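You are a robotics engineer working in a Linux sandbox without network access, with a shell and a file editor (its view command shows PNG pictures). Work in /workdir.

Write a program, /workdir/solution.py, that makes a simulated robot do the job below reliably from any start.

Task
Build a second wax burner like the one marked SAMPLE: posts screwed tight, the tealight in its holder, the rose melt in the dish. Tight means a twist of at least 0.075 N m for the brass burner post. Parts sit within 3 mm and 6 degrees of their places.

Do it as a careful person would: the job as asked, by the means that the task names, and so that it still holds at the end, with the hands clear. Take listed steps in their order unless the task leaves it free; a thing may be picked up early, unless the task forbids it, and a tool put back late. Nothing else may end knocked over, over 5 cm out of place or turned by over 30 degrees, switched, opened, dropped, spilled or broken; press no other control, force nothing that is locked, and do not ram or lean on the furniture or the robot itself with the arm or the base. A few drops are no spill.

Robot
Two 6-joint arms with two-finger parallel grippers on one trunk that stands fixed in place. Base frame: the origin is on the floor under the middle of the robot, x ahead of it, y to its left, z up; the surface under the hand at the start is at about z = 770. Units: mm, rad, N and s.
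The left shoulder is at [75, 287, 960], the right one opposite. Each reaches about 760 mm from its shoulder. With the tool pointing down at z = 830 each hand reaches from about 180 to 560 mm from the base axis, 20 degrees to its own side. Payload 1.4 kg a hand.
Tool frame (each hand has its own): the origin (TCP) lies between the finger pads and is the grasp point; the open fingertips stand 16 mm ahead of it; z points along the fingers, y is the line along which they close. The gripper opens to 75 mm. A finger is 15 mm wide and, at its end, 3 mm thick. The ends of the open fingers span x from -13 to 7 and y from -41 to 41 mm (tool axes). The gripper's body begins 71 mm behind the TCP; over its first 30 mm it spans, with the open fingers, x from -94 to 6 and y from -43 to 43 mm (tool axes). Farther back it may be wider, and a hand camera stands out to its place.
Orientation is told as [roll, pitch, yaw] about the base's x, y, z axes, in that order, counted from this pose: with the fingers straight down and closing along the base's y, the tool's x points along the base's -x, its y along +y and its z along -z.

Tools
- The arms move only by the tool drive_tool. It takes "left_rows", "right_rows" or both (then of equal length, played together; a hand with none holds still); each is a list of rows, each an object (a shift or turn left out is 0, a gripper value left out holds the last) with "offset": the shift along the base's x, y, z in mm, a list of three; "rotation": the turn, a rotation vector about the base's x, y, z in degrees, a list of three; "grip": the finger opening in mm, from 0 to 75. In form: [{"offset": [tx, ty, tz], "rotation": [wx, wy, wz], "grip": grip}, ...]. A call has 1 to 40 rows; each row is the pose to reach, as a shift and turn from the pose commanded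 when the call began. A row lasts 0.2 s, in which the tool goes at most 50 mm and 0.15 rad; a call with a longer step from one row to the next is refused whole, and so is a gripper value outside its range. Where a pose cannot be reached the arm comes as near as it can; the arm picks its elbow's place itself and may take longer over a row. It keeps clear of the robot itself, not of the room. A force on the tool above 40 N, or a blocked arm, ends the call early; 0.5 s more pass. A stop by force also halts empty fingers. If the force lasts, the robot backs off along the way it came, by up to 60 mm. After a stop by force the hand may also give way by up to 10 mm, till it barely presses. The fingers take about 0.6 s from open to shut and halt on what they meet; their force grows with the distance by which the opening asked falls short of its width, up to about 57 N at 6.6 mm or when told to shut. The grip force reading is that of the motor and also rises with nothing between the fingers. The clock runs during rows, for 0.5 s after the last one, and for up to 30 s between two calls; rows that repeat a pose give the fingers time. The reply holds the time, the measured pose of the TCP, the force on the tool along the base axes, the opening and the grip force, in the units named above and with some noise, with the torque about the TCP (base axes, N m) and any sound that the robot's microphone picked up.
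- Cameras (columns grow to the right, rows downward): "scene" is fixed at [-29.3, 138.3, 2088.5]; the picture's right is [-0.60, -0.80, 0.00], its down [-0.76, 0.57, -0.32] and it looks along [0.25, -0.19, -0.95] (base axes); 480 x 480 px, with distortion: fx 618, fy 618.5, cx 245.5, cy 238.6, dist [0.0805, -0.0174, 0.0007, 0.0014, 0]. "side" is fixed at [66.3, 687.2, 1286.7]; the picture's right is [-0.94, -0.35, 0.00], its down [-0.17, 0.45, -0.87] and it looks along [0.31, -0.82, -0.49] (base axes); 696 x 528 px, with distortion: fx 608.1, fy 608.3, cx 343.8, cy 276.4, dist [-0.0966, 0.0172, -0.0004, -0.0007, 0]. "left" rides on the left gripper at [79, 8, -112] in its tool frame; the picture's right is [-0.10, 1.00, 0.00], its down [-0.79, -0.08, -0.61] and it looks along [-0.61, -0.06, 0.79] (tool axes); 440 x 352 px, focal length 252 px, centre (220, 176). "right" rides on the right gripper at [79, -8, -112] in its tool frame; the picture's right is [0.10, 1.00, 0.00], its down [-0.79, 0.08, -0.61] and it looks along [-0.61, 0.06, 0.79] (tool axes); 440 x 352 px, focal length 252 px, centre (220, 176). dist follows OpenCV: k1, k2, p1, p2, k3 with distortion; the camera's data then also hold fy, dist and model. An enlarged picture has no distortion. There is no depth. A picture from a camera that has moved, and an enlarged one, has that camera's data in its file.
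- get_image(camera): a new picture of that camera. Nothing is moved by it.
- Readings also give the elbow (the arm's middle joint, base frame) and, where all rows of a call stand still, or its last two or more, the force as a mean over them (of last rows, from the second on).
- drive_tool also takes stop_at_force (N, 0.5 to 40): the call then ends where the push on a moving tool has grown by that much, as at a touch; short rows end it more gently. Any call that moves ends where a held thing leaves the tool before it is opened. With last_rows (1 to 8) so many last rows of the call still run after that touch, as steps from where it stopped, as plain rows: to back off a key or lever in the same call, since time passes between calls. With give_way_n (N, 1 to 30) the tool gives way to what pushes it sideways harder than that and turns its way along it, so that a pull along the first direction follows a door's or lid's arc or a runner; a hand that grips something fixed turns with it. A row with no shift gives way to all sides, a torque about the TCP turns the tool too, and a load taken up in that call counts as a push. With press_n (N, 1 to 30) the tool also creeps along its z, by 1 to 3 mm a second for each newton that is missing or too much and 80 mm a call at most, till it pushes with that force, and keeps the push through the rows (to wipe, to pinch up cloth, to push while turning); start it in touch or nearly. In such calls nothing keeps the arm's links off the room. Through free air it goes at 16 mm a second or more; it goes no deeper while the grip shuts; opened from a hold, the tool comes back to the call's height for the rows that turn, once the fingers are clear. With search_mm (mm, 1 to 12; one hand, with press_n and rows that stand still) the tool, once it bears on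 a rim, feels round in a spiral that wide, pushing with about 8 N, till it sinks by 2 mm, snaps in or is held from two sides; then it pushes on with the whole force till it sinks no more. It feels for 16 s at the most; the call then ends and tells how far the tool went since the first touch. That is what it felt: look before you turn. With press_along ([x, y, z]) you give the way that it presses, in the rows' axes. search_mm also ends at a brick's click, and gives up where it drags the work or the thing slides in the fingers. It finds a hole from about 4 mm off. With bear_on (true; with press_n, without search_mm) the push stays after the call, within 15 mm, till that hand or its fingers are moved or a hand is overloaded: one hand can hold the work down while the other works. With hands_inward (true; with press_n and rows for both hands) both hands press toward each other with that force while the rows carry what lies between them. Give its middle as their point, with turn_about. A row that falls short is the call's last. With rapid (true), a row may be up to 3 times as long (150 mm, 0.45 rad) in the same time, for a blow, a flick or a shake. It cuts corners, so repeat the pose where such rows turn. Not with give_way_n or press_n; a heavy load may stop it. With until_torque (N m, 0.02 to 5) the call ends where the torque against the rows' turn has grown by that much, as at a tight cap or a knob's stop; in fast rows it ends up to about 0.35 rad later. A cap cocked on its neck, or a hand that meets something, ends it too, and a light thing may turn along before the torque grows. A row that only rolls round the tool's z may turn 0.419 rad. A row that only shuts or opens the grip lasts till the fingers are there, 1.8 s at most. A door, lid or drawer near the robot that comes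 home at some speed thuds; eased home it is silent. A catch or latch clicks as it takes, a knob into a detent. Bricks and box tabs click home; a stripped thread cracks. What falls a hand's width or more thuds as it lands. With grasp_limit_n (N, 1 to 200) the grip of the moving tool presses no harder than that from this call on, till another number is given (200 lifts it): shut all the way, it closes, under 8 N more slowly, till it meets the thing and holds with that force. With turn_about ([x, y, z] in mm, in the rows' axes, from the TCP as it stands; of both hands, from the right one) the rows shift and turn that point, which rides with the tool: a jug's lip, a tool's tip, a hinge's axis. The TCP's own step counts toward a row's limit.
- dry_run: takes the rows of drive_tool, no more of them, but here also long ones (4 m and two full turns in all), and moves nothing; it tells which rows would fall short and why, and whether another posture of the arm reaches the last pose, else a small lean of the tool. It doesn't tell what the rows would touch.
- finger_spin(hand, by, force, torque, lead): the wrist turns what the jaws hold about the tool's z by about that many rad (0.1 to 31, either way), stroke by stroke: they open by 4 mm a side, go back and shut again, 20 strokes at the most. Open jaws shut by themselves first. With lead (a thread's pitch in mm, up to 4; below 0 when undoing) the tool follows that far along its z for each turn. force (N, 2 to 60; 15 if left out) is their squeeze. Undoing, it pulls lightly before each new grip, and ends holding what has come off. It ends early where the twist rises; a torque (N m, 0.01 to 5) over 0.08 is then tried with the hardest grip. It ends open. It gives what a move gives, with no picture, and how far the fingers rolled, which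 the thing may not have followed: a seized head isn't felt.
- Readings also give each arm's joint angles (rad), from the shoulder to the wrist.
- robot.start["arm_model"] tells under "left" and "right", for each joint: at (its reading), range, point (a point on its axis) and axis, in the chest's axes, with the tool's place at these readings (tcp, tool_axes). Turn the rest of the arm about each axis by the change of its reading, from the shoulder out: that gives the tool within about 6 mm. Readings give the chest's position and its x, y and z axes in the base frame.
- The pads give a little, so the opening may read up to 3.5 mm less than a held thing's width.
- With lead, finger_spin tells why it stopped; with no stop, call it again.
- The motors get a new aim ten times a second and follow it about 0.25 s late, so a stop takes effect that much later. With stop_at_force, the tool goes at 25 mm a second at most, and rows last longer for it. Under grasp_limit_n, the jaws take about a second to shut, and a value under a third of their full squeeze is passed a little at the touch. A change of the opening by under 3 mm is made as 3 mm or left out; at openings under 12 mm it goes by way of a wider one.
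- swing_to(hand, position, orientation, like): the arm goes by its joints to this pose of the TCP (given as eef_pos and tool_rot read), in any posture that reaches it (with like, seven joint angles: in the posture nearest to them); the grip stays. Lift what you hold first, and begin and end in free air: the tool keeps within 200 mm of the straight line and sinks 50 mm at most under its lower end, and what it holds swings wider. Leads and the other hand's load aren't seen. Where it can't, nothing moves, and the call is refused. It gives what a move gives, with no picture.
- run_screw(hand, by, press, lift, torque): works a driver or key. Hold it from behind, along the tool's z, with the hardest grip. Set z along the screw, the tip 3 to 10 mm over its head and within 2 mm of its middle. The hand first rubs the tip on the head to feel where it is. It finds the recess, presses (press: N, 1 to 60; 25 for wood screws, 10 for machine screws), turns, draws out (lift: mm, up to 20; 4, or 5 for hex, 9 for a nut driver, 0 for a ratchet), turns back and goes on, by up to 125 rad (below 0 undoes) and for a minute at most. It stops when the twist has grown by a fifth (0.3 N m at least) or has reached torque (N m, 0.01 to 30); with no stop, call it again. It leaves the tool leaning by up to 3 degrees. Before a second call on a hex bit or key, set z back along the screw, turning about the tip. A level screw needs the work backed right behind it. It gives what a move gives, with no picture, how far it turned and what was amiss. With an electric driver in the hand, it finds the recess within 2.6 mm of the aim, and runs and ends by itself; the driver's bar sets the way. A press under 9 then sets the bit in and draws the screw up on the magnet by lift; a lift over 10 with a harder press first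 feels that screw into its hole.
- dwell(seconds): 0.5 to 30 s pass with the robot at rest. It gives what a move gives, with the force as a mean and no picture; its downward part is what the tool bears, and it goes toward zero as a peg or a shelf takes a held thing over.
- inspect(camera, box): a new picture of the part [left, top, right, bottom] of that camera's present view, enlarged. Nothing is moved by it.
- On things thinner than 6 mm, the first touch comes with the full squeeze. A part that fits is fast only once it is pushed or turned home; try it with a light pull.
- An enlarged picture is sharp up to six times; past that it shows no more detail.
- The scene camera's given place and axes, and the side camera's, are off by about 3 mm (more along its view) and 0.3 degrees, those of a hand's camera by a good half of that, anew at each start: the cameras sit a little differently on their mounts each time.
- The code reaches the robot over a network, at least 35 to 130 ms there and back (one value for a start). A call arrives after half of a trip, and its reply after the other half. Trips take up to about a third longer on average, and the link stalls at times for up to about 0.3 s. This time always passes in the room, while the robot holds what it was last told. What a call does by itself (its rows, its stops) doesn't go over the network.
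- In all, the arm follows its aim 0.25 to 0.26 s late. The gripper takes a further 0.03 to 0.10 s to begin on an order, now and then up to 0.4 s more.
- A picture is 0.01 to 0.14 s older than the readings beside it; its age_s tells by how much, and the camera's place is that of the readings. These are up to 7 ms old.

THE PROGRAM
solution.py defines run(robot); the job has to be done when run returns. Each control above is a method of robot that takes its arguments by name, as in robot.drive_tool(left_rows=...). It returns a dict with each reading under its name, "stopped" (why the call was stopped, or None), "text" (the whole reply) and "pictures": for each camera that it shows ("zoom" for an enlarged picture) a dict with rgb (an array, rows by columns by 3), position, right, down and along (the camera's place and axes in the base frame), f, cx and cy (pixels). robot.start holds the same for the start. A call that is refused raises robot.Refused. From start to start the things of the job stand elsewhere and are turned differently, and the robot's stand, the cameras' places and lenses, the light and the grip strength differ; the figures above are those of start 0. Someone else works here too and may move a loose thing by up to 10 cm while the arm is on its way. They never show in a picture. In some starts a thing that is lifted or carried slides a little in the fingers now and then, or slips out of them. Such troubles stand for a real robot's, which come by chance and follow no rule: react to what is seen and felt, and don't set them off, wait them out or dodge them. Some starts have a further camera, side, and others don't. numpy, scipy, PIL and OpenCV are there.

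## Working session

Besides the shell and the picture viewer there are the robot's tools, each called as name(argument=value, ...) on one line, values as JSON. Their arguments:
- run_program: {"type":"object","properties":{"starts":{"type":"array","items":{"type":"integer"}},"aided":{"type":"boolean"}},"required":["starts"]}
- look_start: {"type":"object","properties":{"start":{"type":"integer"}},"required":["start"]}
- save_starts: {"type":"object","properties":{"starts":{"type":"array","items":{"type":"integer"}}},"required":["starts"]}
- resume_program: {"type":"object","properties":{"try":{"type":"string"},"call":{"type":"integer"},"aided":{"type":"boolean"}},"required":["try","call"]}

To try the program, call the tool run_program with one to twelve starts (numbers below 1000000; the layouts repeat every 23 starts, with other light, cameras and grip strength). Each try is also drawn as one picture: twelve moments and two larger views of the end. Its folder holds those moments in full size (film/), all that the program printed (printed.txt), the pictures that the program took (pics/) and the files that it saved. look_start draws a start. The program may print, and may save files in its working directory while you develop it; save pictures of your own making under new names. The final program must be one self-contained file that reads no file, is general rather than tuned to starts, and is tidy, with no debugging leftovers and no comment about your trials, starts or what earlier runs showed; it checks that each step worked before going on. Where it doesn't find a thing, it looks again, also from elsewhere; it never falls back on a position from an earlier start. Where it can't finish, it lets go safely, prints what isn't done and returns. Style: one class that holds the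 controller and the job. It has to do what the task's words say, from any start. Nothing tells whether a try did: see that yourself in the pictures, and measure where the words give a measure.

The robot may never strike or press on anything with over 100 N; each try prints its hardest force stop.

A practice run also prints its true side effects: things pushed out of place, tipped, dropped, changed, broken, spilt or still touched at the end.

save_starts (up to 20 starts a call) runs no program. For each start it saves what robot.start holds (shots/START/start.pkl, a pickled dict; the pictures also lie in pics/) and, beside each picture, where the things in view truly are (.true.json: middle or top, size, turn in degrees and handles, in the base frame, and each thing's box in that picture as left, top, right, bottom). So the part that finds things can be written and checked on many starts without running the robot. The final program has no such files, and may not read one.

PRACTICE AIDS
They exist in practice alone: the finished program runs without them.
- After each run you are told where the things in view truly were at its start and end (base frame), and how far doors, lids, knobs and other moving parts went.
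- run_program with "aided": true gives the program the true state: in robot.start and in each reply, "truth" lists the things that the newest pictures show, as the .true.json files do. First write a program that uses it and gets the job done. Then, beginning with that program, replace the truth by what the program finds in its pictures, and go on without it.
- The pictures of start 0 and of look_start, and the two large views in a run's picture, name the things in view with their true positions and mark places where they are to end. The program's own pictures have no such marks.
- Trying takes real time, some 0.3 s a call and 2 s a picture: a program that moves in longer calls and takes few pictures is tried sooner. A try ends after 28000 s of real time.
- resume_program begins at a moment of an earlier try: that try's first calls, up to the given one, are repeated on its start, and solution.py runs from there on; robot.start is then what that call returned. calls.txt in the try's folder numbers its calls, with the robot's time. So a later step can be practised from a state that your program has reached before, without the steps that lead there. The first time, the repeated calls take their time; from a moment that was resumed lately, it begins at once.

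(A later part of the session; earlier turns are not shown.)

```bash
cd /workdir; cat src/c_motion.py
```

```text
class BurnerBuilder:
    """The controller and the job."""

    def __init__(self, robot):
        self.robot = robot
        self.readings = dict(robot.start)
        self.parts = {name: Record(name=name, kind=name.split()[0], pose=None, carrier=None, local=None, done=False)
                      for name in ('sample', 'base', 'block', 'holder', 'post 1', 'post 2', 'post 3', 'tealight',
                                   'ring', 'dish', 'rose')}
        self.base = self.parts['base']
        self.counter = np.array([[255, -520], [865, 520.0]])
        self.sightings, self.spots, self.lost, self.setbacks = [], [], [], []
        self.work = self.busy = None
        self.furniture = {'anything far': prism(upright(1020, 0), 2000, half=(500, 2000))}
        self.arms = []
        for name, side in SIDES.items():
            arm = Record(name=name, side=side, errors=np.zeros(11), opening=75.0, load=None, hold=None, woods=[])
            arm.sent = self.read_pose(arm)
            arm.mount = inverse(arm.sent) @ self.camera_of(robot.start['pictures'][name])
            arm.eye = arm.mount
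            self.arms.append(arm)

    # ------------------------------------------------------------ readings and motion

    @staticmethod
    def camera_of(picture):
        left, _, right = np.linalg.svd(np.array([picture['right'], picture['down'], picture['along']]).T)
        return pose(picture['position'], left @ right)

    def read_pose(self, arm):
        turn = Rotation.from_euler('xyz', self.readings[arm.name + '_tool_rot']).as_matrix()
        return pose(self.readings[arm.name + '_eef_pos'], turn @ DOWN)

    @staticmethod
    def read_angles(arm, read):
        angles = solve_arm(arm.side, read[None])[0][0]
        if np.isnan(angles).any():
            raise Trouble(f'the {arm.name} arm is at the end of its reach')
        return angles

    def true_pose(self, arm, read):
        """Where the tool is when it reads so."""
        return true_tool(arm.side, self.read_angles(arm, read), arm.errors)

    def pose_to_send(self, arm, true):
        angles = self.read_angles(arm, inverse(stand(arm.side, arm.errors)) @ true) - arm.errors[:6]
        return tool_at(arm.side, angles - sag(angles - sag(angles)))

    def tool(self, arm):
        return self.true_pose(arm, self.read_pose(arm))

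    def stance(self, arm):
        return stance_of(self.tool(arm))

    def drive(self, arm, rows, **options):
        self.busy = arm
        reply = self.robot.drive_tool(**{arm.name + '_rows': rows}, **options)
        self.readings.update(reply)
        return reply['stopped']

    def move(self, arm, stances, step=30.0, turn=6.5, in_touch=False, **options):
        """Goes through these stances; returns why it was stopped, or None.

        In free air the rows start from the measured pose, which takes out the arm's lag.
        In touch they go on from the last aim, so that the pressure stays known.
        """
        if not in_touch:
            arm.sent = self.read_pose(arm)
        path = between([stance_of(self.true_pose(arm, arm.sent)), *stances], step, turn)
        aims = [self.pose_to_send(arm, frame) for frame in frames(path)]
        for first in range(0, len(aims), 40):
            rows = [{'offset': (aim[:3, 3] - arm.sent[:3, 3]).tolist(),
                     'rotation': Rotation.from_matrix(aim[:3, :3] @ arm.sent[:3, :3].T).as_rotvec(degrees=True).tolist()}
                    for aim in aims[first:first + 40]]
            stopped = self.drive(arm, rows, **options)
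            if stopped:
                arm.sent = self.read_pose(arm)
                return stopped
            arm.sent = aims[first + len(rows) - 1]
        return None

    def go(self, arm, stances, **options):
        stopped = self.move(arm, stances, **options)
        if stopped:
            raise Trouble(f'the {arm.name} arm was stopped: {stopped}')

    def settle(self, arm, goal, within=0.5, tries=12, step=8.0):
        """Goes to a nearby stance and corrects until the readings agree with it; gives what the tool or its load is off."""
        point, strain = arm.hold[:3, 3] if arm.load else np.zeros(3), np.zeros(3)
        for _ in range(tries):
            way = np.linalg.norm((goal - self.stance(arm))[:3])
            self.go(arm, [goal], step=min(step, way / 3.5 + 0.01), turn=3)
            miss = carry(self.tool(arm), point) - carry(frames(goal), point)
            if np.linalg.norm(miss * [1, 1, 0.5]) < within and np.linalg.norm((self.stance(arm) - goal)[3:]) < 2 * within:
                break
            strain += miss
            if np.linalg.norm(strain) > 24:
                raise Trouble(f'the {arm.name} hand is held up by something')
        return miss

    def set_grip(self, arm, opening, force=200):
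        self.drive(arm, [{'grip': opening}], grasp_limit_n=force)
        arm.opening = self.readings[arm.name + '_opening']

    # ------------------------------------------------------------ keeping clear

    def obstacles(self, skip=()):
        known = {part.name: self.bulk(part) for part in self.parts.values() if part.pose is not None}
        if len(known) + sum(bool(arm.load) for arm in self.arms) < len(self.parts):
            known['anything unseen'] = [prism(upright(0, 0), TABLE + 130, half=(2000, 2000))]
        known.update({name: [one] for name, one in self.furniture.items()})
        return [one for name, prisms in known.items() if name not in skip for one in prisms]

    @staticmethod
    def bulk(part):
        """The obstacles that stand for a part."""
        model, frame, foot = SHAPES[part.kind], part.pose, part.pose[2, 3]
        if part.kind in FOOTPRINTS:
            return [prism(frame, foot + model.height, half=FOOTPRINTS[part.kind])]
        if lean_of(frame) > 5:
            axis = carry(frame, np.linspace((0, 0, 0), (0, 0, model.height), 2 + int(model.height / model.radius / 2)))
            return [prism(pose(point), point[2] + model.radius * np.hypot(*frame[:2, 2]), model.radius) for point in axis]
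        if part.kind == 'base':
            return [prism(frame, foot + 19.5, 64)] + [prism(frame @ upright(x, y), foot + STUD_TOP, 3) for x, y in STUDS]
        if part.kind == 'post':
            return [prism(frame, foot + 85, 7.5), prism(frame, foot + model.height, 3)]
        return [prism(frame, foot + model.height, model.radius)]

    def clearance(self, arm, stances, opening, skip=(), load=None):
        """How far the arm, and a load given as (kind, pose in the tool), stay from all things; below 0: not possible."""
        stances = np.asarray(stances, float)
        tools = frames(stances.reshape(-1, 6))
        shoulder = stand(arm.side, arm.errors)
        angles, links = solve_arm(arm.side, inverse(shoulder) @ tools)
        links[..., :3] = carry(shoulder, links[..., :3])
        read = angles - arm.errors[:6]
        play = 150 * np.c_[read - JOINT_LOW, JOINT_HIGH - read, angles[:, 2] - JOINT_LOW[2]].min(1)
        able = play > -15
        balls = hand_balls(opening)
        size = len(balls)
        if load:
            model = SHAPES[load[0]]
            skin = [model.radius * unit(angle) + [0, 0, z] for angle in range(0, 360, int(np.clip(700 / model.radius, 10, 90)))
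                    for z in np.linspace(0, model.height, 2 + int(model.height) // 30)]
            balls = np.vstack([balls, np.c_[carry(load[1], skin), np.zeros(len(skin))]])
        tools = tools[able]
        hand = np.tile(balls, (len(tools), 1, 1))
        hand[..., :3] = balls[:, :3] @ tools[:, :3, :3].transpose(0, 2, 1) + tools[:, None, :3, 3]
        result = np.full(len(able), -99.0)
        room = np.minimum(play[able], distances(np.concatenate([hand, links[able]], 1), self.obstacles(skip)))
        result[able] = np.minimum(room, 6 * ((hand[:, :size, 2] - balls[:size, 3]).min(1) - TABLE))
        return result.reshape(stances.shape[:-1])

    def route(self, arm, start, goal, opening, load=None):
        """The shortest way between two stances, by way of at most two raised or drawn-back ones; None if there is none."""
        def room(stances):
            return self.clearance(arm, stances, opening, (), load)

        def length(one, other):
            way = other - one
            return np.linalg.norm(way * [1, 1, 1.5, 1, 1, 1]) + np.linalg.norm(way[:2]) * max(0, TABLE + 75 - min(one[2], other[2])) / 40

        def stations(end):
            inward = np.array([60, 300 * arm.side, end[2]]) - end[:3]
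            ways = [unit(180), -unit(end[3]), inward / np.linalg.norm(inward)]
            spots = np.unique([shifted(end, way * back + [0, 0, rise]) for way in ways for back in (0, 50, 110, 180, 250)
                               for rise in (0, 12, 35, 70, 115, 160)], axis=0)
            homes = [[x, y * arm.side, 970, -25 * arm.side, *(end[4:] if load else (20, 0))] for x in (290, 350) for y in (30, 200)]
            spots = np.vstack([spots, homes])
            return spots[room(spots) >= need - 0.01]

        def roomy(stances, margin):
            """Which stances keep a margin; near the ends a smaller one will do."""
            ramps = ends - 1 + 0.2 * np.linalg.norm(stances[:, None] - [start, goal], axis=2)
            return room(stances) >= ramps.min(1).clip(None, margin)

        def is_free(one, other):
            key = (*one, *other)
            if key not in known:
                known[key] = roomy(between([one, other], 9, 4), margin).all()
            return known[key]

        ends = room([start, goal])
        if ends[1] < 0:
            return None
        if load and np.linalg.norm((goal - start)[:2]) > 60:
            way = self.low_way(start, goal, load, lambda stances: roomy(stances, 19))
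            if way is not None and roomy(between([start, *way], 9, 4), 12).all():
                return way
        for margin in (14, 5, 1.5):
            known, need = {}, min(margin, *ends)
            pairs = sorted(product(stations(start), stations(goal)),
                           key=lambda pair: length(start, pair[0]) + length(*pair) + length(pair[1], goal))
            for one, other in pairs:
                if is_free(start, one) and is_free(other, goal) and is_free(one, other):
                    return [one, other, goal]
        return None

    def low_way(self, start, goal, load, roomy):
        """A way that keeps a load low and over the bare counter as far as it can, where a fall does it the least harm."""
        way, spacing = goal - start, 22.0
        low, high = np.minimum(way[:3], 0) / spacing - [5, 5, 0], np.maximum(way[:3], 0) / spacing + [5, 5, 4]
        shifts = spacing * box(*map(np.arange, low.round(), high.round() + 1))
        near, far = np.linalg.norm(shifts, axis=1), np.linalg.norm(shifts - way[:3], axis=1)
        stances = start + np.c_[shifts, np.outer(near / (near + far), way[3:])]
        feet = (frames(stances) @ load[1])[:, :3, 3]
        shadows = np.c_[feet[:, :2], np.tile([TABLE, SHAPES[load[0]].radius + 10], (len(feet), 1))][:, None]
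        over = distances(shadows, self.obstacles(self.furniture)) < 0
        costs = 1 + (feet[:, 2] - TABLE) / 40 + 5 * over + 8 * (feet[:, 0] < self.counter[0, 0] + 50)
        numbers = cheapest_way(shifts, np.where(roomy(stances), costs, np.inf), np.argmin(near), np.argmin(far), spacing)
        if numbers is None:
            return None
        path = np.array([start, *stances[numbers[1:-1]], goal])
        return [*(path[:-2] + 2 * path[1:-1] + path[2:]) / 4, goal]

    def travel(self, arm, goal, opening=None):
        """Takes a hand to a stance by a free way, with the other one out of the way."""
        for other in self.arms:
            if other is not arm:
                self.park(other)
        if opening and opening < arm.opening - 3:
            self.set_grip(arm, opening)
        self.follow(arm, goal)
        if opening and opening > arm.opening + 3:
            self.set_grip(arm, opening)

    def follow(self, arm, goal):
        load = arm.load and (arm.load.kind, arm.hold)
        way = self.route(arm, self.stance(arm), goal, arm.opening, load)
        if way is None:
            raise Trouble(f'the {arm.name} arm has no free way')
        self.go(arm, way, step=18 if arm.load else 30)

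    def withdraw(self, arm):
        """Lifts a hand above all that may stand on the counter."""
        stance = self.stance(arm)
        if stance[2] < 950:
            goals = np.array([[stance[0] - back, stance[1], 975, *stance[3:]] for back in range(0, 251, 50)]
                             + [[320, stance[1], 975, 0, 20, 0], [320, 200 * arm.side, 975, 0, 20, 0]])
            self.follow(arm, goals[np.argmax(self.clearance(arm, goals, arm.opening) > 15)])

    def park(self, arm):
        rest = np.array([270, 400 * arm.side, 980, 0, 15, 0.0])
        if np.linalg.norm(self.stance(arm) - rest) > 50:
            self.follow(arm, rest)

    # ------------------------------------------------------------ looking

    def snap(self, arm, point=None, radius=0.0):
        """A view from a hand's camera: the whole picture, or one enlarged round a point."""
        if point is None:
            picture = self.robot.get_image(camera=arm.name)['pictures'][arm.name]
        else:
            whole = self.robot.start['pictures'][arm.name]
            size = np.array(whole['rgb'].shape[1::-1])
            local = carry(inverse(self.tool(arm) @ arm.eye), point)
            depth = max(local[2], 30)
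            half = size * np.clip(radius * whole['f'] / depth * np.linalg.norm(local) / depth / size[1], 1 / 10, 1 / 2)
            middle = np.clip([whole['cx'], whole['cy']] + whole['f'] * local[:2] / depth, half, size - half)
            box = np.r_[middle - half, middle + half].round().astype(int).tolist()
            picture = self.robot.inspect(camera=arm.name, box=box)['pictures']['zoom']
        read = self.camera_of(picture) @ inverse(arm.mount)
        tool = self.true_pose(arm, read)
        view = make_view(picture, tool @ arm.eye, tool, arm.opening)
        if len(arm.woods) < 15:
            arm.woods.append(wood_tone(view))
        view.arm, view.read, view.tool, view.wood = arm, read, tool, np.median(arm.woods, 0)
        return view

    @staticmethod
    def aimed(arm, point, distance, heading, tilt, bank=0.0):
        """The stance from which a hand's camera sees a point at that distance, clear of the fingers."""
        stance = np.array([0, 0, 0, heading, tilt, bank], float)
        sight = arm.eye[:3, 3] + distance * np.array([-np.sin(0.33), 0, np.cos(0.33)])
        return shifted(stance, point - carry(frames(stance), sight))

    def viewpoint(self, part, arm=None, tilt=20, unlike=None):
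        """An arm, by preference the given one, and its stance for a near look at a part, across a given ray if any."""
        model = self.looks_of(part)
        point, ideal = carry(part.pose, (0, 0, model.height / 2)), 170 + model.radius
        choices = np.array(list(product(ideal + np.array([0, 50, 110, 180, 260]), range(-120, 121, 15), range(0, 41, 10))))
        best = Record(cost=np.inf)
        for one in self.arms:
            stances = np.array([self.aimed(one, point, *choice) for choice in choices])
            room = self.clearance(one, stances, 75, (), one.load and (one.load.kind, one.hold))
            costs = (choices[:, 0] + 4 * np.abs(choices[:, 2] - tilt) - 20 * self.merit(one, stances, room.clip(None, 22) - 15)
                     + 120 * (one is not arm) + 1000 * bool(one.load) + 1000 * (stances[:, 0] < 220))
            if unlike is not None:
                rays = point - (frames(stances) @ one.eye)[:, :3, 3]
                costs += 900 * (rays @ unlike / np.linalg.norm(rays, axis=1)).clip(0.65)
            if costs.min() < best.cost:
                best = Record(cost=costs.min(), arm=one, stance=stances[np.argmin(costs)])
        if not np.isfinite(best.cost):
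            raise Trouble(f'no hand can look at the {part.name}')
        return best.arm, best.stance

    def varied_views(self, arm, point, count):
        """Stances that see a point with the joints set as differently as possible, in a short round."""
        stances = np.array([self.aimed(arm, point, *choice) for choice in product(
            (170, 210, 260, 320, 380), range(-120, 121, 15), range(-15, 50, 10), (-20, 0, 20))])
        sight = point - (frames(stances) @ arm.eye)[:, :3, 3]
        slanted = np.hypot(sight[:, 0], sight[:, 1]) > -0.3 * sight[:, 2]
        stances = stances[(self.clearance(arm, stances, 75) > 22) & (stances[:, 0] > 230) & slanted]
        angles = solve_arm(arm.side, frames(stances))[0] * [2, 1.5, 1, 1, 1, 0.7]
        chosen = [np.argmin(np.linalg.norm(angles - np.median(angles, 0), axis=1))]
        while len(chosen) < count:
            chosen.append(np.argmax(np.linalg.norm(angles[:, None] - angles[chosen], axis=2).min(1)))
        tour = [chosen.pop(0)]
        while chosen:
            tour.append(chosen.pop(np.argmin(np.linalg.norm(stances[chosen] - stances[tour[-1]], axis=1))))
        return stances[tour]
```

```bash
cd /workdir; cat src/d_finding.py
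```

```text
    # ------------------------------------------------------------ finding things

    def riders(self, part):
        return [other for other in self.parts.values() if other.carrier is part]

    def family(self, part):
        return [part] + [member for rider in self.riders(part) for member in self.family(rider)]

    def note(self, part, frame):
        """Notes where a part is, and with it all that it carries."""
        part.pose = frame
        for rider in self.riders(part):
            self.note(rider, None if frame is None else frame @ rider.local)

    def looks_of(self, part):
        return joined(SHAPES[part.kind], [(self.looks_of(rider), rider.local) for rider in self.riders(part)])

    def covers(self, view, part):
        """The other things that may hide a part in this view."""
        family = self.family(part)
        result = [(SHAPES[other.kind], other.pose) for other in self.parts.values()
                  if other.pose is not None and not any(other is member for member in family)]
        load = view.arm.load
        return result + ([(SHAPES[load.kind], view.tool @ view.arm.hold)] if load and load is not part else [])

    def marks_of(self, part):
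        if part.kind == 'ring':
            return [SHAPES['hole']] * 3
        if part.kind != 'base':
            return None
        posts = [rider for rider in self.riders(part) if rider.kind == 'post']
        tall = joined(shape(0, 0), [(SHAPES['post'], upright(0, 0, SEATS['post'][1]))])
        return [tall if any(gap(post.local, upright(*stud)) < 5 for post in posts) else SHAPES['stud'] for stud in STUDS]

    def symmetry(self, part):
        """The least turn after which a part looks the same."""
        posts = [rider.local for rider in self.riders(part) if rider.kind == 'post']
        if part.kind == 'block':
            return 180 if sum(local[0, 3] for local in posts) ** 2 < 100 else 360
        return 360 if part.kind == 'sample' or len(posts) % 3 else 120

    def turns_of(self, part):
        """The turns at which to look for a part that may lie any way round."""
        marked = part.kind == 'block' or any(rider.kind == 'post' for rider in self.riders(part))
        return range(0, self.symmetry(part), 10) if marked else [0]

    @staticmethod
    def resting(part):
        """A part's pose, made level unless it clearly leans."""
        return part.pose if lean_of(part.pose) > 5 else upright(*part.pose[:3, 3], yaw_of(part.pose))

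    @staticmethod
    def is_askew(part):
        """Whether a loose part leans, lies on its side, or lies on something."""
        return part.pose is not None and not part.carrier and (lean_of(part.pose) > 5 or part.pose[2, 3] > TABLE + 6)

    def spread_of(self, part):
        if self.is_askew(part):
            return 2, 2, 2, 1.5, 1.5, 2 if part.kind == 'ring' else 0.01
        return 4, 4, 1.5 if part.carrier or part.kind == 'base' else 0.5, 0.3, 0.3, {'base': 2, 'ring': 2, 'block': 6}.get(part.kind, 0.01)

    def recognise(self, view, part, guesses, reach, spread=None):
        """A part's fit in a view, within reach of the guessed poses; None if it does not show there."""
        seen = examine(view, self.looks_of(part), guesses, grid(reach, reach, 3 + reach / 80),
                       spread or self.spread_of(part), self.covers(view, part), self.marks_of(part))
        return seen if seen and seen.score > 0.42 else None

    def close_up(self, arm, part, frame, margin):
        model = self.looks_of(part)
        return self.snap(arm, carry(frame, (0, 0, model.height / 2)), np.hypot(model.radius, model.height / 2) + margin)

    def locate(self, arm, part, guesses=None, spread=None):
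        """Measures a part's place anew from where the hand is, looking wider if it has been moved; gives the view or None."""
        guess = self.resting(part) if part.carrier or self.is_askew(part) else self.levelled(part.pose, TABLE)
        view = self.close_up(arm, part, guess, 35 if guesses else 12)
        seen = self.recognise(view, part, guesses or [guess], 9, spread)
        if not seen or seen.match < 0.7:
            fits = [fit(view, self.looks_of(part), one, spread or self.spread_of(part), self.covers(view, part), 4)
                    for one in guesses or [guess]]
            seen = max([one for one in fits if one.match > 0.62 and one.shown > 0.2] + [seen] * bool(seen),
                       key=lambda one: one.match, default=None)
        if not seen and not (part.carrier or guesses or self.is_askew(part)):
            turned = [guess @ upright(0, 0, 0, wrap(turn)) for turn in self.turns_of(part)]
            wide = self.recognise(self.snap(arm), part, turned, 120)
            view = wide and self.close_up(arm, part, wide.pose, 12)
            seen = wide and self.recognise(view, part, [wide.pose], 9)
        if not seen:
            return None
        turn = yaw_of(inverse(guess) @ seen.pose)
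        self.note(part, seen.pose @ upright(0, 0, 0, wrap(turn, self.symmetry(part)) - turn))
        return view

    def keep_sight(self, arm, part, *hints):
        """Like locate, but a part that does not show counts as lost."""
        view = self.locate(arm, part, *hints)
        if view is None:
            self.lost.append(part)
            raise Trouble(f'the {part.name} is not where it was')
        return view

    def visit(self, part, arm=None):
        """Goes to measure a part from near by; gives the view or None."""
        arm, stance = self.viewpoint(part, arm)
        self.travel(arm, stance, None if arm.load else 75)
        return self.locate(arm, part)

    def lookouts(self, cells):
        """Stances from which to survey the counter, each with its arm and the cells that it shows."""
        result = []
        for arm in [arm for arm in self.arms if not arm.load]:
            stances = box((250, 310, 370, 430), arm.side * np.arange(-80, 430, 100), (960, 1020, 1080))
            stances = np.array([[*place, heading, tilt, 0] for place in stances for heading in (-45, 0, 45) for tilt in (0, 15, 30, 42)])
            view = make_view(self.robot.start['pictures'][arm.name], arm.eye, np.eye(4), 75)
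            for stance in stances[self.clearance(arm, stances, 75) > 25]:
                local = carry(inverse(frames(stance)), cells[:, None] + circle(50, 0, 5))
                shown = (sample(view.free, project(view, local)) > 0.5).all(1)
                result.append((arm, stance, shown * np.clip(2.5 - np.linalg.norm(local[:, 0], axis=1) / 220, 0, 1)))
        return result

    def search(self, parts, around=None, spread=None):
        """Looks over the counter from ever new places until these parts are found."""
        for arm in self.arms:
            self.withdraw(arm)
        for part in parts:
            self.note(part, None)
        middle, half = self.counter.mean(0), np.ptp(self.counter, axis=0) / 2
        cells = grid(*half - 25, 30) + [*middle, TABLE + 15]
        worth = 0.15 + np.exp(-np.sum((cells[:, :2] - (around if around is not None else (450, 0))) ** 2, 1) / 200 ** 2)
        lookouts = self.lookouts(cells)
        last = self.arms[0]
        for _ in range(18):
            missing = [part for part in parts if part.pose is None]
            if not missing or not lookouts:
                break
            last, stance, shown = lookouts.pop(np.argmax([worth @ shown * (1 if arm is last else 0.75) for arm, _, shown in lookouts]))
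            self.travel(last, stance, 75)
            worth *= 1 - 0.9 * shown
            view = self.snap(last)
            for part in missing:
                self.spot(view, part, spread)
            if around is not None and parts[0].pose is None and parts[0].kind in SEATS:
                self.spot_fallen(view, parts[0])
            for part in missing:
                if part.pose is not None and not spread and not self.visit(part, last):
                    self.note(part, None)
        missing = [part.name for part in parts if part.pose is None]
        if missing:
            raise Trouble('not found: ' + ', '.join(missing))

    def look_alikes(self, part):
        """The other known things that share a part's tone."""
        return [(SHAPES[other.kind], other.pose) for other in self.parts.values() if other.pose is not None and other is not part
                and (other.kind == 'sample' or SHAPES[other.kind].paint[0][0] == SHAPES[part.kind].paint[0][0])]

    def counter_shifts(self, view, step):
        """A grid over as much of the counter as a view shows."""
        shifts = grid(*np.ptp(self.counter, axis=0) / 2, step) + [*self.counter.mean(0), 0]
        return shifts[sample(view.free, project(view, shifts + [0, 0, TABLE + 15])) > 0.5]

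    def spot(self, view, part, spread):
        """Takes a closer look at the places in a survey picture where a part may stand."""
        turns = self.turns_of(part)
        shifts = self.counter_shifts(view, 4 if len(turns) == 1 else 8)
        known = [one for other in self.parts.values() if other.pose is not None for one in self.bulk(other)]
        shifts = shifts[distances(np.c_[shifts + [0, 0, TABLE], np.zeros(len(shifts))][:, None], known) > 8]
        if not len(shifts):
            return
        guesses = [upright(0, 0, yaw=turn) for turn in turns]
        for guess in likely_poses(without(view, self.look_alikes(part)), self.looks_of(part), guesses, shifts, count=2):
            seen = self.recognise(self.close_up(view.arm, part, guess, 25), part, [guess], 20, spread)
            if seen and seen.shown > 0.55:
                self.note(part, self.levelled(seen.pose, TABLE))
                return

    def spot_fallen(self, view, part):
        """Looks in a survey picture for a part that may lie anyhow, and measures it with a second view from another side."""
        model, alikes, shifts = SHAPES[part.kind], self.look_alikes(part), self.counter_shifts(view, 5)
        if part.kind == 'post':
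            guesses = [lying(0, 0, TABLE + 12, yaw) @ pose((0, 0, -48)) for yaw in range(0, 360, 15)]
        else:
            guesses = [upright(0, 0, TABLE + height) for height in (0, 20, 60, 115)]
            guesses += [pose((0, 0, TABLE + model.radius / 4), 0.25 * unit(way)) for way in range(0, 360, 45)]
        found = likely_poses(without(view, alikes), model, guesses, shifts, count=1) if len(shifts) else []
        if not found:
            return
        first, part.pose = self.close_up(view.arm, part, found[0], 25), found[0]
        try:
            ray = carry(found[0], (0, 0, model.height / 2)) - view.camera[:3, 3]
            arm, stance = self.viewpoint(part, view.arm, unlike=ray / np.linalg.norm(ray))
        finally:
            part.pose = None
        self.travel(arm, stance, 75)
        depths = np.outer(np.arange(TABLE - 15, TABLE + 140, 2) - found[0][2, 3], ray / ray[2])
        found = likely_poses(without(self.snap(arm), alikes), model, found, depths, count=1)
        if found:
            sights = [(one, self.covers(one, part)) for one in (first, self.close_up(arm, part, found[0], 25))]
            frame, score = place_freely(sights, model, carry(found[0], (0, 0, model.height / 2)), 50 if part.kind == 'ring' else 180)
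            if score > 0.45:
                self.note(part, frame)

    @staticmethod
    def levelled(frame, z):
        return upright(*frame[:2, 3], z, yaw_of(frame))

    # ------------------------------------------------------------ getting to know the arms and the place

    def find_camera_mount(self, arm):
        """Corrects a hand camera's place by where it sees its own fingers."""
        for tilt in (None, 25, 10):
            if tilt:
                self.travel(arm, np.array([330, 200 * arm.side, 960, 0, tilt, 0]))
            view = self.snap(arm)
            view.free[2:-2, 2:-2] = 1
            seen = fit(view, SHAPES['fingers'], view.tool, (3, 3, 3, 0.1, 0.1, 0.1), reach=3.5)
            if seen.match > 0.75:
                arm.eye = inverse(seen.pose) @ view.camera
                return
        raise Trouble(f'the {arm.name} camera does not show its fingers')

    def calibrate(self, count, spread):
        """Works out both arms' errors from views of the base; tells whether the views agree."""
        sightings = []
        for arm in self.arms:
            for stance in self.varied_views(arm, self.base.pose[:3, 3] + [0, 0, 15], count):
                self.travel(arm, stance, 75)
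                view = self.close_up(arm, self.base, self.base.pose, 10 + 2 * spread[0])
                sightings.append(Record(view=view, spot=len(self.spots),
                                        seen=self.recognise(view, self.base, [self.base.pose], 4 * spread[0], spread)))
        before = [arm.errors for arm in self.arms], list(self.spots)
        self.spots.append(self.base.pose)
        self.adjust(self.sightings + sightings)
        for sighting in sightings:
            view = sighting.view
            view.camera = self.true_pose(view.arm, view.read) @ view.arm.eye
            view.inward = inverse(view.camera)
            seen = fit(view, self.looks_of(self.base), self.spots[-1], (3, 3, 3, 1, 1, 2), self.covers(view, self.base), 2)
            sighting.seen = seen if seen.match > 0.55 and seen.shown > 0.6 else None
        if all(sum(bool(one.seen) for one in sightings if one.view.arm is arm) >= 0.7 * count for arm in self.arms):
            self.sightings += sightings
            self.adjust(self.sightings)
            self.note(self.base, self.spots[-1])
            return True
        for arm, errors in zip(self.arms, before[0]):
            arm.errors = errors
        self.spots = before[1]
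        return False

    def adjust(self, sightings):
        """Fits the arms' errors and the base's places to the sightings.

        An arm pointing down reads its fingertips' place well in the middle of its range, and their height all round.
        """
        usual = np.r_[np.radians([0.4, 0.5, 0.7, 2.5, 2.5, 2.5]), 12, 10, 6, np.radians([0.4, 1.0])]
        noise = np.diag(np.r_[0.6, 0.6, 0.4, np.radians([0.1, 0.1, 1.0])] ** 2)
        terms = [(int(one.view.arm is self.arms[1]), one.spot, self.read_angles(one.view.arm, one.view.read),
                  one.view.arm.eye @ one.view.inward @ one.seen.pose, np.linalg.cholesky(np.linalg.inv(one.seen.doubt + noise)).T)
                 for one in sightings if one.seen]
        anchors = [(which, frames([x, y * arm.side, 880, 0, 0, 0]), np.array([level, level, 1.0]))
                   for which, arm in enumerate(self.arms) for x, y, level in ((430, 280, 1.2), (330, 100, 4), (280, 400, 4))]
        anchors = [(which, self.read_angles(self.arms[which], tool), tool[:3, 3], doubt) for which, tool, doubt in anchors]

        def unpack(values):
            return values[:22].reshape(2, 11) * usual, [upright(x, y, TABLE, yaw) for x, y, yaw in values[22:].reshape(-1, 3)]

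        def misfit(values):
            errors, spots = unpack(values)
            result = [values[:22]]
            for which, angles, place, doubt in anchors:
                result.append((true_tool(self.arms[which].side, angles, errors[which])[:3, 3] - place) / doubt)
            for which, spot, angles, seen, weights in terms:
                miss = inverse(spots[spot]) @ true_tool(self.arms[which].side, angles, errors[which]) @ seen
                result.append(weights @ np.r_[miss[:3, 3], -miss[1, 2], miss[0, 2], np.radians(wrap(yaw_of(miss), 120))])
            return np.concatenate(result)

        start = np.concatenate([arm.errors / usual for arm in self.arms] + [[*spot[:2, 3], yaw_of(spot)] for spot in self.spots])
        errors, self.spots = unpack(least_squares(misfit, start, loss='soft_l1', f_scale=1.5, ftol=1e-4).x)
        for arm, values in zip(self.arms, errors):
            arm.errors = values

    def get_bearings(self):
        """Calibrates the arms and finds all things."""
        for arm in self.arms:
            self.find_camera_mount(arm)
        rough = (12, 12, 12, 4, 4, 2)
        for _ in range(3):
            self.search([self.base], spread=rough)
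            if self.calibrate(9, rough):
                break
        else:
            raise Trouble('the views of the base do not agree')
        for number, hole in enumerate(BLOCK_HOLES, 1):
            post = self.parts[f'post {number}']
            post.carrier, post.local = self.parts['block'], hole
        self.search([self.parts['sample']], (650, -230))
        self.lay_out()
        self.search([self.parts[name] for name in ('block', 'dish', 'holder', 'tealight', 'rose', 'ring')])

    def lay_out(self):
        """Notes the furniture, which stands in a fixed way round the sample."""
        x, y = self.parts['sample'].pose[:2, 3]
        self.counter = np.array([[x - 377, y - 290], [x + 83, y + 640]])
        self.furniture = {
            'counter': prism(upright(x, y), TABLE - 0.5, half=(2000, 2000), bottom=-1000),
            'back wall': prism(upright(x + 575, y), 2000, half=(500, 2000)),
            'shelf': prism(upright(x + 398, y), 2000, half=(500, 2000), bottom=TABLE + 311),
            'side panel': prism(upright(x + 360, y + 660), 2000, half=(500, 30)),
            'jug': prism(upright(x - 218, y - 353), TABLE + 125, 75),
            'things beyond the jug': prism(upright(x, y - 680), TABLE + 300, half=(400, 250))}
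```

```bash
cd /workdir; cat src/e_planning.py
```

```text
    # ------------------------------------------------------------ planning

    @staticmethod
    def hold_of(kind, tilt, height, side=0):
        """A part's pose in the tool's frame when the hand takes it upright at heading 0."""
        tool = frames([0, 0, 0, 0, tilt, 0])
        pinch = (0, 0, 2) if kind == 'post' else (min(4, 0.15 * tilt), 0, 15)
        tool[:3, 3] = [0, 43.7 * side, height] - tool[:3, :3] @ pinch
        return inverse(tool)

    def holds(self, kind):
        """The ways to hold a part, and a small cost for each."""
        handling = HANDLING[kind]
        choices = list(product(handling.tilts, handling.heights, (1, -1) if kind == 'ring' else (0,)))
        return (np.array([self.hold_of(kind, *choice) for choice in choices]),
                np.array([0.6 * handling.tilts.index(tilt) + handling.heights.index(height) for tilt, height, _ in choices]))

    @staticmethod
    def stances_at(frame, turns, holds):
        """The hand's stances at a part's pose, for each hold and each turn about the part's axis."""
        tools = frame @ np.array([upright(0, 0, 0, turn) for turn in turns]) @ np.linalg.inv(holds)[:, None]
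        return np.array([[stance_of(tool) for tool in row] for row in tools])

    def least_room(self, arm, stances, shifts, opening, skip):
        """For each stance the least clearance over some shifts of it, counted up to ROOMY."""
        room = np.full(stances.shape[:-1], ROOMY)
        for shift in shifts:
            able = room >= CRAMPED
            if able.any():
                moved = stances + np.concatenate([np.broadcast_to(shift, (*room.shape, 3)), np.zeros((*room.shape, 3))], -1)
                room[able] = np.minimum(room[able], self.clearance(arm, moved[able], opening, skip))
        return room

    def merit(self, arm, stances, room):
        """How good stances are: roomy, facing away from the shoulder, and unlike those that have led to trouble."""
        ahead = np.degrees(np.arctan2(stances[..., 1] - 300 * arm.side, stances[..., 0] - 60))
        merits = np.where(room >= CRAMPED, room - np.abs(wrap(stances[..., 3] - ahead)) / 40, -np.inf)
        for stance in [stance for one, stance in self.setbacks if one is arm]:
            merits = merits - 8 * np.exp(-np.sum(((stances - stance) / [80, 80, 150, 35, 15, 30]) ** 2, -1))
        return merits

    def outlook(self, arm, stances, point):
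        """A merit for how much of the base the hand's camera shows, with no other post in the way of a point."""
        cameras = frames(stances) @ arm.eye
        local = (carry(self.base.pose, circle(64, 20)) - cameras[..., None, :3, 3]) @ cameras[..., :3, :3]
        merits = 10 * np.all(np.abs(local[..., :2]) < [0.85, 0.68] * local[..., 2:], -1).mean(-1)
        posts = [self.bulk(part)[0] for part in self.riders(self.base) if part.kind == 'post' and gap(part.pose, pose(point)) > 20]
        if posts:
            eyes = cameras[..., :3, 3].reshape(-1, 3)
            lines = np.concatenate([np.linspace(eyes, point + [0, 0, rise], 14, axis=1) for rise in (0, 40)], 1)
            merits += distances(np.dstack([lines, 0 * lines[..., 0]]), posts).clip(0, 14).reshape(merits.shape) - 14
        return merits - 10

    def names_under(self, thing):
        return [thing.carrier.name, *self.names_under(thing.carrier)] if thing.carrier else []

    def approaches(self, arm, stances, opening, part):
        """For each grasping stance, the merit of the best way to it, and that way as the shift to its start."""
        skip = {'counter', part.name, *self.names_under(part)}
        there = self.least_room(arm, stances, [(0, 0, 0), (0, 0, LIFT.get(part.kind, 12))], opening, skip)
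        able = there >= CRAMPED
        merits, ways = np.full(there.shape, -np.inf), np.zeros((*there.shape, 3))
        for cost, (back, rise) in enumerate(((0, 48), (0, 80), (35, 38), (60, 60), (60, 14), (105, 14))):
            way = [0, 0, rise] - back * unit(stances[able][:, 3])
            room = np.minimum(self.least_room(arm, stances[able], [way / 3, way * 2 / 3], opening, skip),
                              self.least_room(arm, stances[able], [way], opening, {'counter'}))
            merit = self.merit(arm, stances[able], np.minimum(room, there[able])) - 0.7 * cost
            ways[able] = np.where((merit > merits[able])[:, None], way, ways[able])
            merits[able] = np.maximum(merit, merits[able])
        return merits, ways

    def descents(self, arm, stances, part, seat):
        """For each stance at which a part is let go, the merit of the straight way down to it."""
        handling = HANDLING[part.kind]
        skip = {'counter', part.name, *self.names_under(seat)}
        rises = np.linspace(0, self.stages(part.kind, seat)[0], 5)
        room = self.least_room(arm, stances, [(0, 0, rise) for rise in rises], handling.width + RELEASE, skip)
        merits = self.merit(arm, stances, room)
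        if 'base' in skip and part.kind in ('post', 'tealight'):
            merits += self.outlook(arm, shifted(stances, (0, 0, 25)), self.place_of(seat)[:3, 3])
        return merits

    @staticmethod
    def drop_height(kind, hold, seat):
        """How far above its seat a held part has to stay so that the fingertips touch nothing."""
        tips = carry(inverse(hold), [(6, 0, 16), (-6, 0, 16)])[:, 2].min()
        return max(0, HANDLING[kind].surround + 1 - tips) if seat.carrier else 0

    @staticmethod
    def stages(kind, seat):
        return HANDLING[kind].stages if seat.carrier else (30, 8)

    @staticmethod
    def place_of(seat):
        """A seat is a pose on a carrier, or on the counter if it has none."""
        return seat.carrier.pose @ seat.local if seat.carrier else seat.local

    def plan_transfer(self, part, seat, start=None):
        """The best arm, hold, turn and approach with which to take a part and put it in its seat; None if there is none."""
        holds, costs = self.holds(part.kind)
        if start is None:
            start = part.pose
            costs = costs + [20 * self.drop_height(part.kind, hold, part) for hold in holds]
        own, part.pose, best = part.pose, start, None
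        picks = self.stances_at(self.levelled(start, start[2, 3]), TURNS, holds)
        puts = self.stances_at(self.place_of(seat), TURNS, holds)
        for arm in self.arms:
            put = self.descents(arm, puts, part, seat)
            if part.kind == 'ring' and seat.carrier:
                put = np.tile(put.reshape(len(holds), 3, -1).max(1), 3)
            else:
                put = put.max(1, keepdims=True)
            if np.isfinite(put.max()):
                pick, ways = self.approaches(arm, picks, HANDLING[part.kind].opening, part)
                merits = pick + put - costs[:, None]
                hold, turn = np.unravel_index(np.argmax(merits), merits.shape)
                if merits[hold, turn] > (best.merit if best else -np.inf):
                    best = Record(arm=arm, hold=holds[hold], turn=TURNS[turn], way=ways[hold, turn], merit=merits[hold, turn])
        part.pose = own
        return best

    def free_seats(self, part, near):
        """Seats on the bare counter, away from all things and from the base's way; the nearest to some poses first."""
        radius = SHAPES[part.kind].radius
        low, high = self.counter[0] + radius + 25, self.counter[1] - [190, 120]
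        spots = grid(*(high - low) / 2 - 10, 20) + [*(low + high) / 2, TABLE + 5]
        way = [prism(pose(place), TABLE + 100, 90) for place in np.linspace(self.base.pose[:3, 3], self.work[:3, 3], 9)]
        spots = spots[distances(np.c_[spots, np.full(len(spots), radius)][:, None], self.obstacles({'counter', part.name}) + way) > 45]
        chosen = []
        for spot in sorted(spots, key=lambda spot: sum(np.sum((spot - frame[:3, 3]) ** 2) for frame in near)):
            if all(np.linalg.norm(spot - other) > 45 for other in chosen):
                chosen.append(spot)
        return [Record(carrier=None, local=upright(*spot[:2])) for spot in chosen[:14]]

    def blockers(self, spot):
        """The things that are too near to a spot for working on the base there, or that lie on its way to it."""
        way = np.linspace(self.base.pose[:3, 3], spot, 12) + [0, 0, 5]
        balls = np.c_[way, np.r_[50, np.full(10, 70), 100]][None]
        return [part for part in self.parts.values() if part is not self.base and part.carrier is None
                and part.pose is not None and distances(balls, self.bulk(part))[0] < 0]

    def choose_work_spot(self):
        """A place for the base where a hand can go straight down between the posts, whichever way they stand."""
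        spots = grid(80, 240, 20) + [self.counter[0, 0] + 160, 20, TABLE]
        spots = np.vstack([spots, [*self.base.pose[:2, 3], TABLE]])
        skip = set(self.parts) - {'sample'} | {'counter'}

        def room(arm, tilt, rises):
            stances = np.array([[[*spot, heading, tilt, 0] for heading in range(-180, 180, 20)] for spot in spots])
            return self.least_room(arm, stances, [(0, 0, rise) for rise in rises], 45, skip).clip(0)

        straight = np.max([room(arm, 3, (45, 100, 160)) for arm in self.arms], 0).reshape(-1, 3, 6).max(1).min(1)
        slanted = np.min([room(arm, 25, (40, 110, 190)).max(1) for arm in self.arms], 0)
        apart = np.linalg.norm(spots[:, None] - spots, axis=2)
        nearby = np.exp(-(apart / 30) ** 2)
        costs = (10 * (ROOMY - straight) + nearby @ (ROOMY - straight) * 20 / nearby.sum(1) + 3 * (ROOMY - slanted)
                 + 0.15 * apart[-1] + 15 * (apart[-1] > 0))
        for number, spot in enumerate(spots):
            costs[number] += sum(400 if part.kind in FOOTPRINTS else 25 for part in self.blockers(spot))
            costs[number] += sum(max(0, 150 - gap(pose(spot), post.pose)) for post in self.riders(self.parts['block']))
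        return upright(*spots[np.argmin(costs), :2])

    def plan_drag(self, shift):
        """The best grasp of a stud by which to pull the base along a shift."""
        holds, costs = self.holds('stud')
        best = Record(merit=-np.inf)
        for arm, (x, y) in product(self.arms, STUDS):
            local = upright(x, y, SEATS['post'][1])
            stances = self.stances_at(self.base.pose @ local, TURNS, holds)
            merits, ways = self.approaches(arm, stances, HANDLING['stud'].opening, self.base)
            room = self.least_room(arm, stances, [shift / 3, shift * 2 / 3, shift, shift + [0, 0, 30]], 20, {'counter', 'base'})
            leading = self.base.pose[:2, :2] @ (x, y) @ shift[:2] / np.linalg.norm(shift) / 46
            merits += self.merit(arm, stances, room) - costs[:, None] + 20 * leading
            hold, turn = np.unravel_index(np.argmax(merits), merits.shape)
            if merits[hold, turn] > best.merit:
                best = Record(arm=arm, hold=holds[hold] @ inverse(local @ upright(0, 0, 0, TURNS[turn])), turn=0,
                              way=ways[hold, turn], merit=merits[hold, turn])
        if not np.isfinite(best.merit):
            raise Trouble('no hand can draw the base forward')
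        return best

    def plan_strokes(self, post):
        """The arm, hold and approach that allow the longest clockwise stroke round a post."""
        holds = np.array([self.hold_of('post', tilt, 74) for tilt in (12, 22, 2, 32, 42)])
        stances = self.stances_at(self.levelled(post.pose, post.pose[2, 3]), TURNS, holds)
        best = Record(merit=-np.inf)
        for arm in self.arms:
            starts, ways = self.approaches(arm, stances, HANDLING['post'].opening, post)
            room = self.least_room(arm, stances, [(0, 0, 0), (0, 0, 30)], HANDLING['post'].opening, {post.name, 'base'})
            starts += self.outlook(arm, stances, post.pose[:3, 3])
            for steps in range(4, 15):
                swept = np.array([np.roll(self.merit(arm, stances, room), step, 1) for step in range(steps + 1)])
                merits = starts / 2 + swept.min(0) + 0.9 * steps - np.arange(len(holds))[:, None]
                hold, turn = np.unravel_index(np.argmax(merits), merits.shape)
                if merits[hold, turn] > best.merit:
                    best = Record(arm=arm, hold=holds[hold], turn=TURNS[turn], way=ways[hold, turn], stroke=10 * steps,
                                  merit=merits[hold, turn])
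        if not np.isfinite(best.merit):
            raise Trouble(f'no hand can turn {post.name}')
        return best
```

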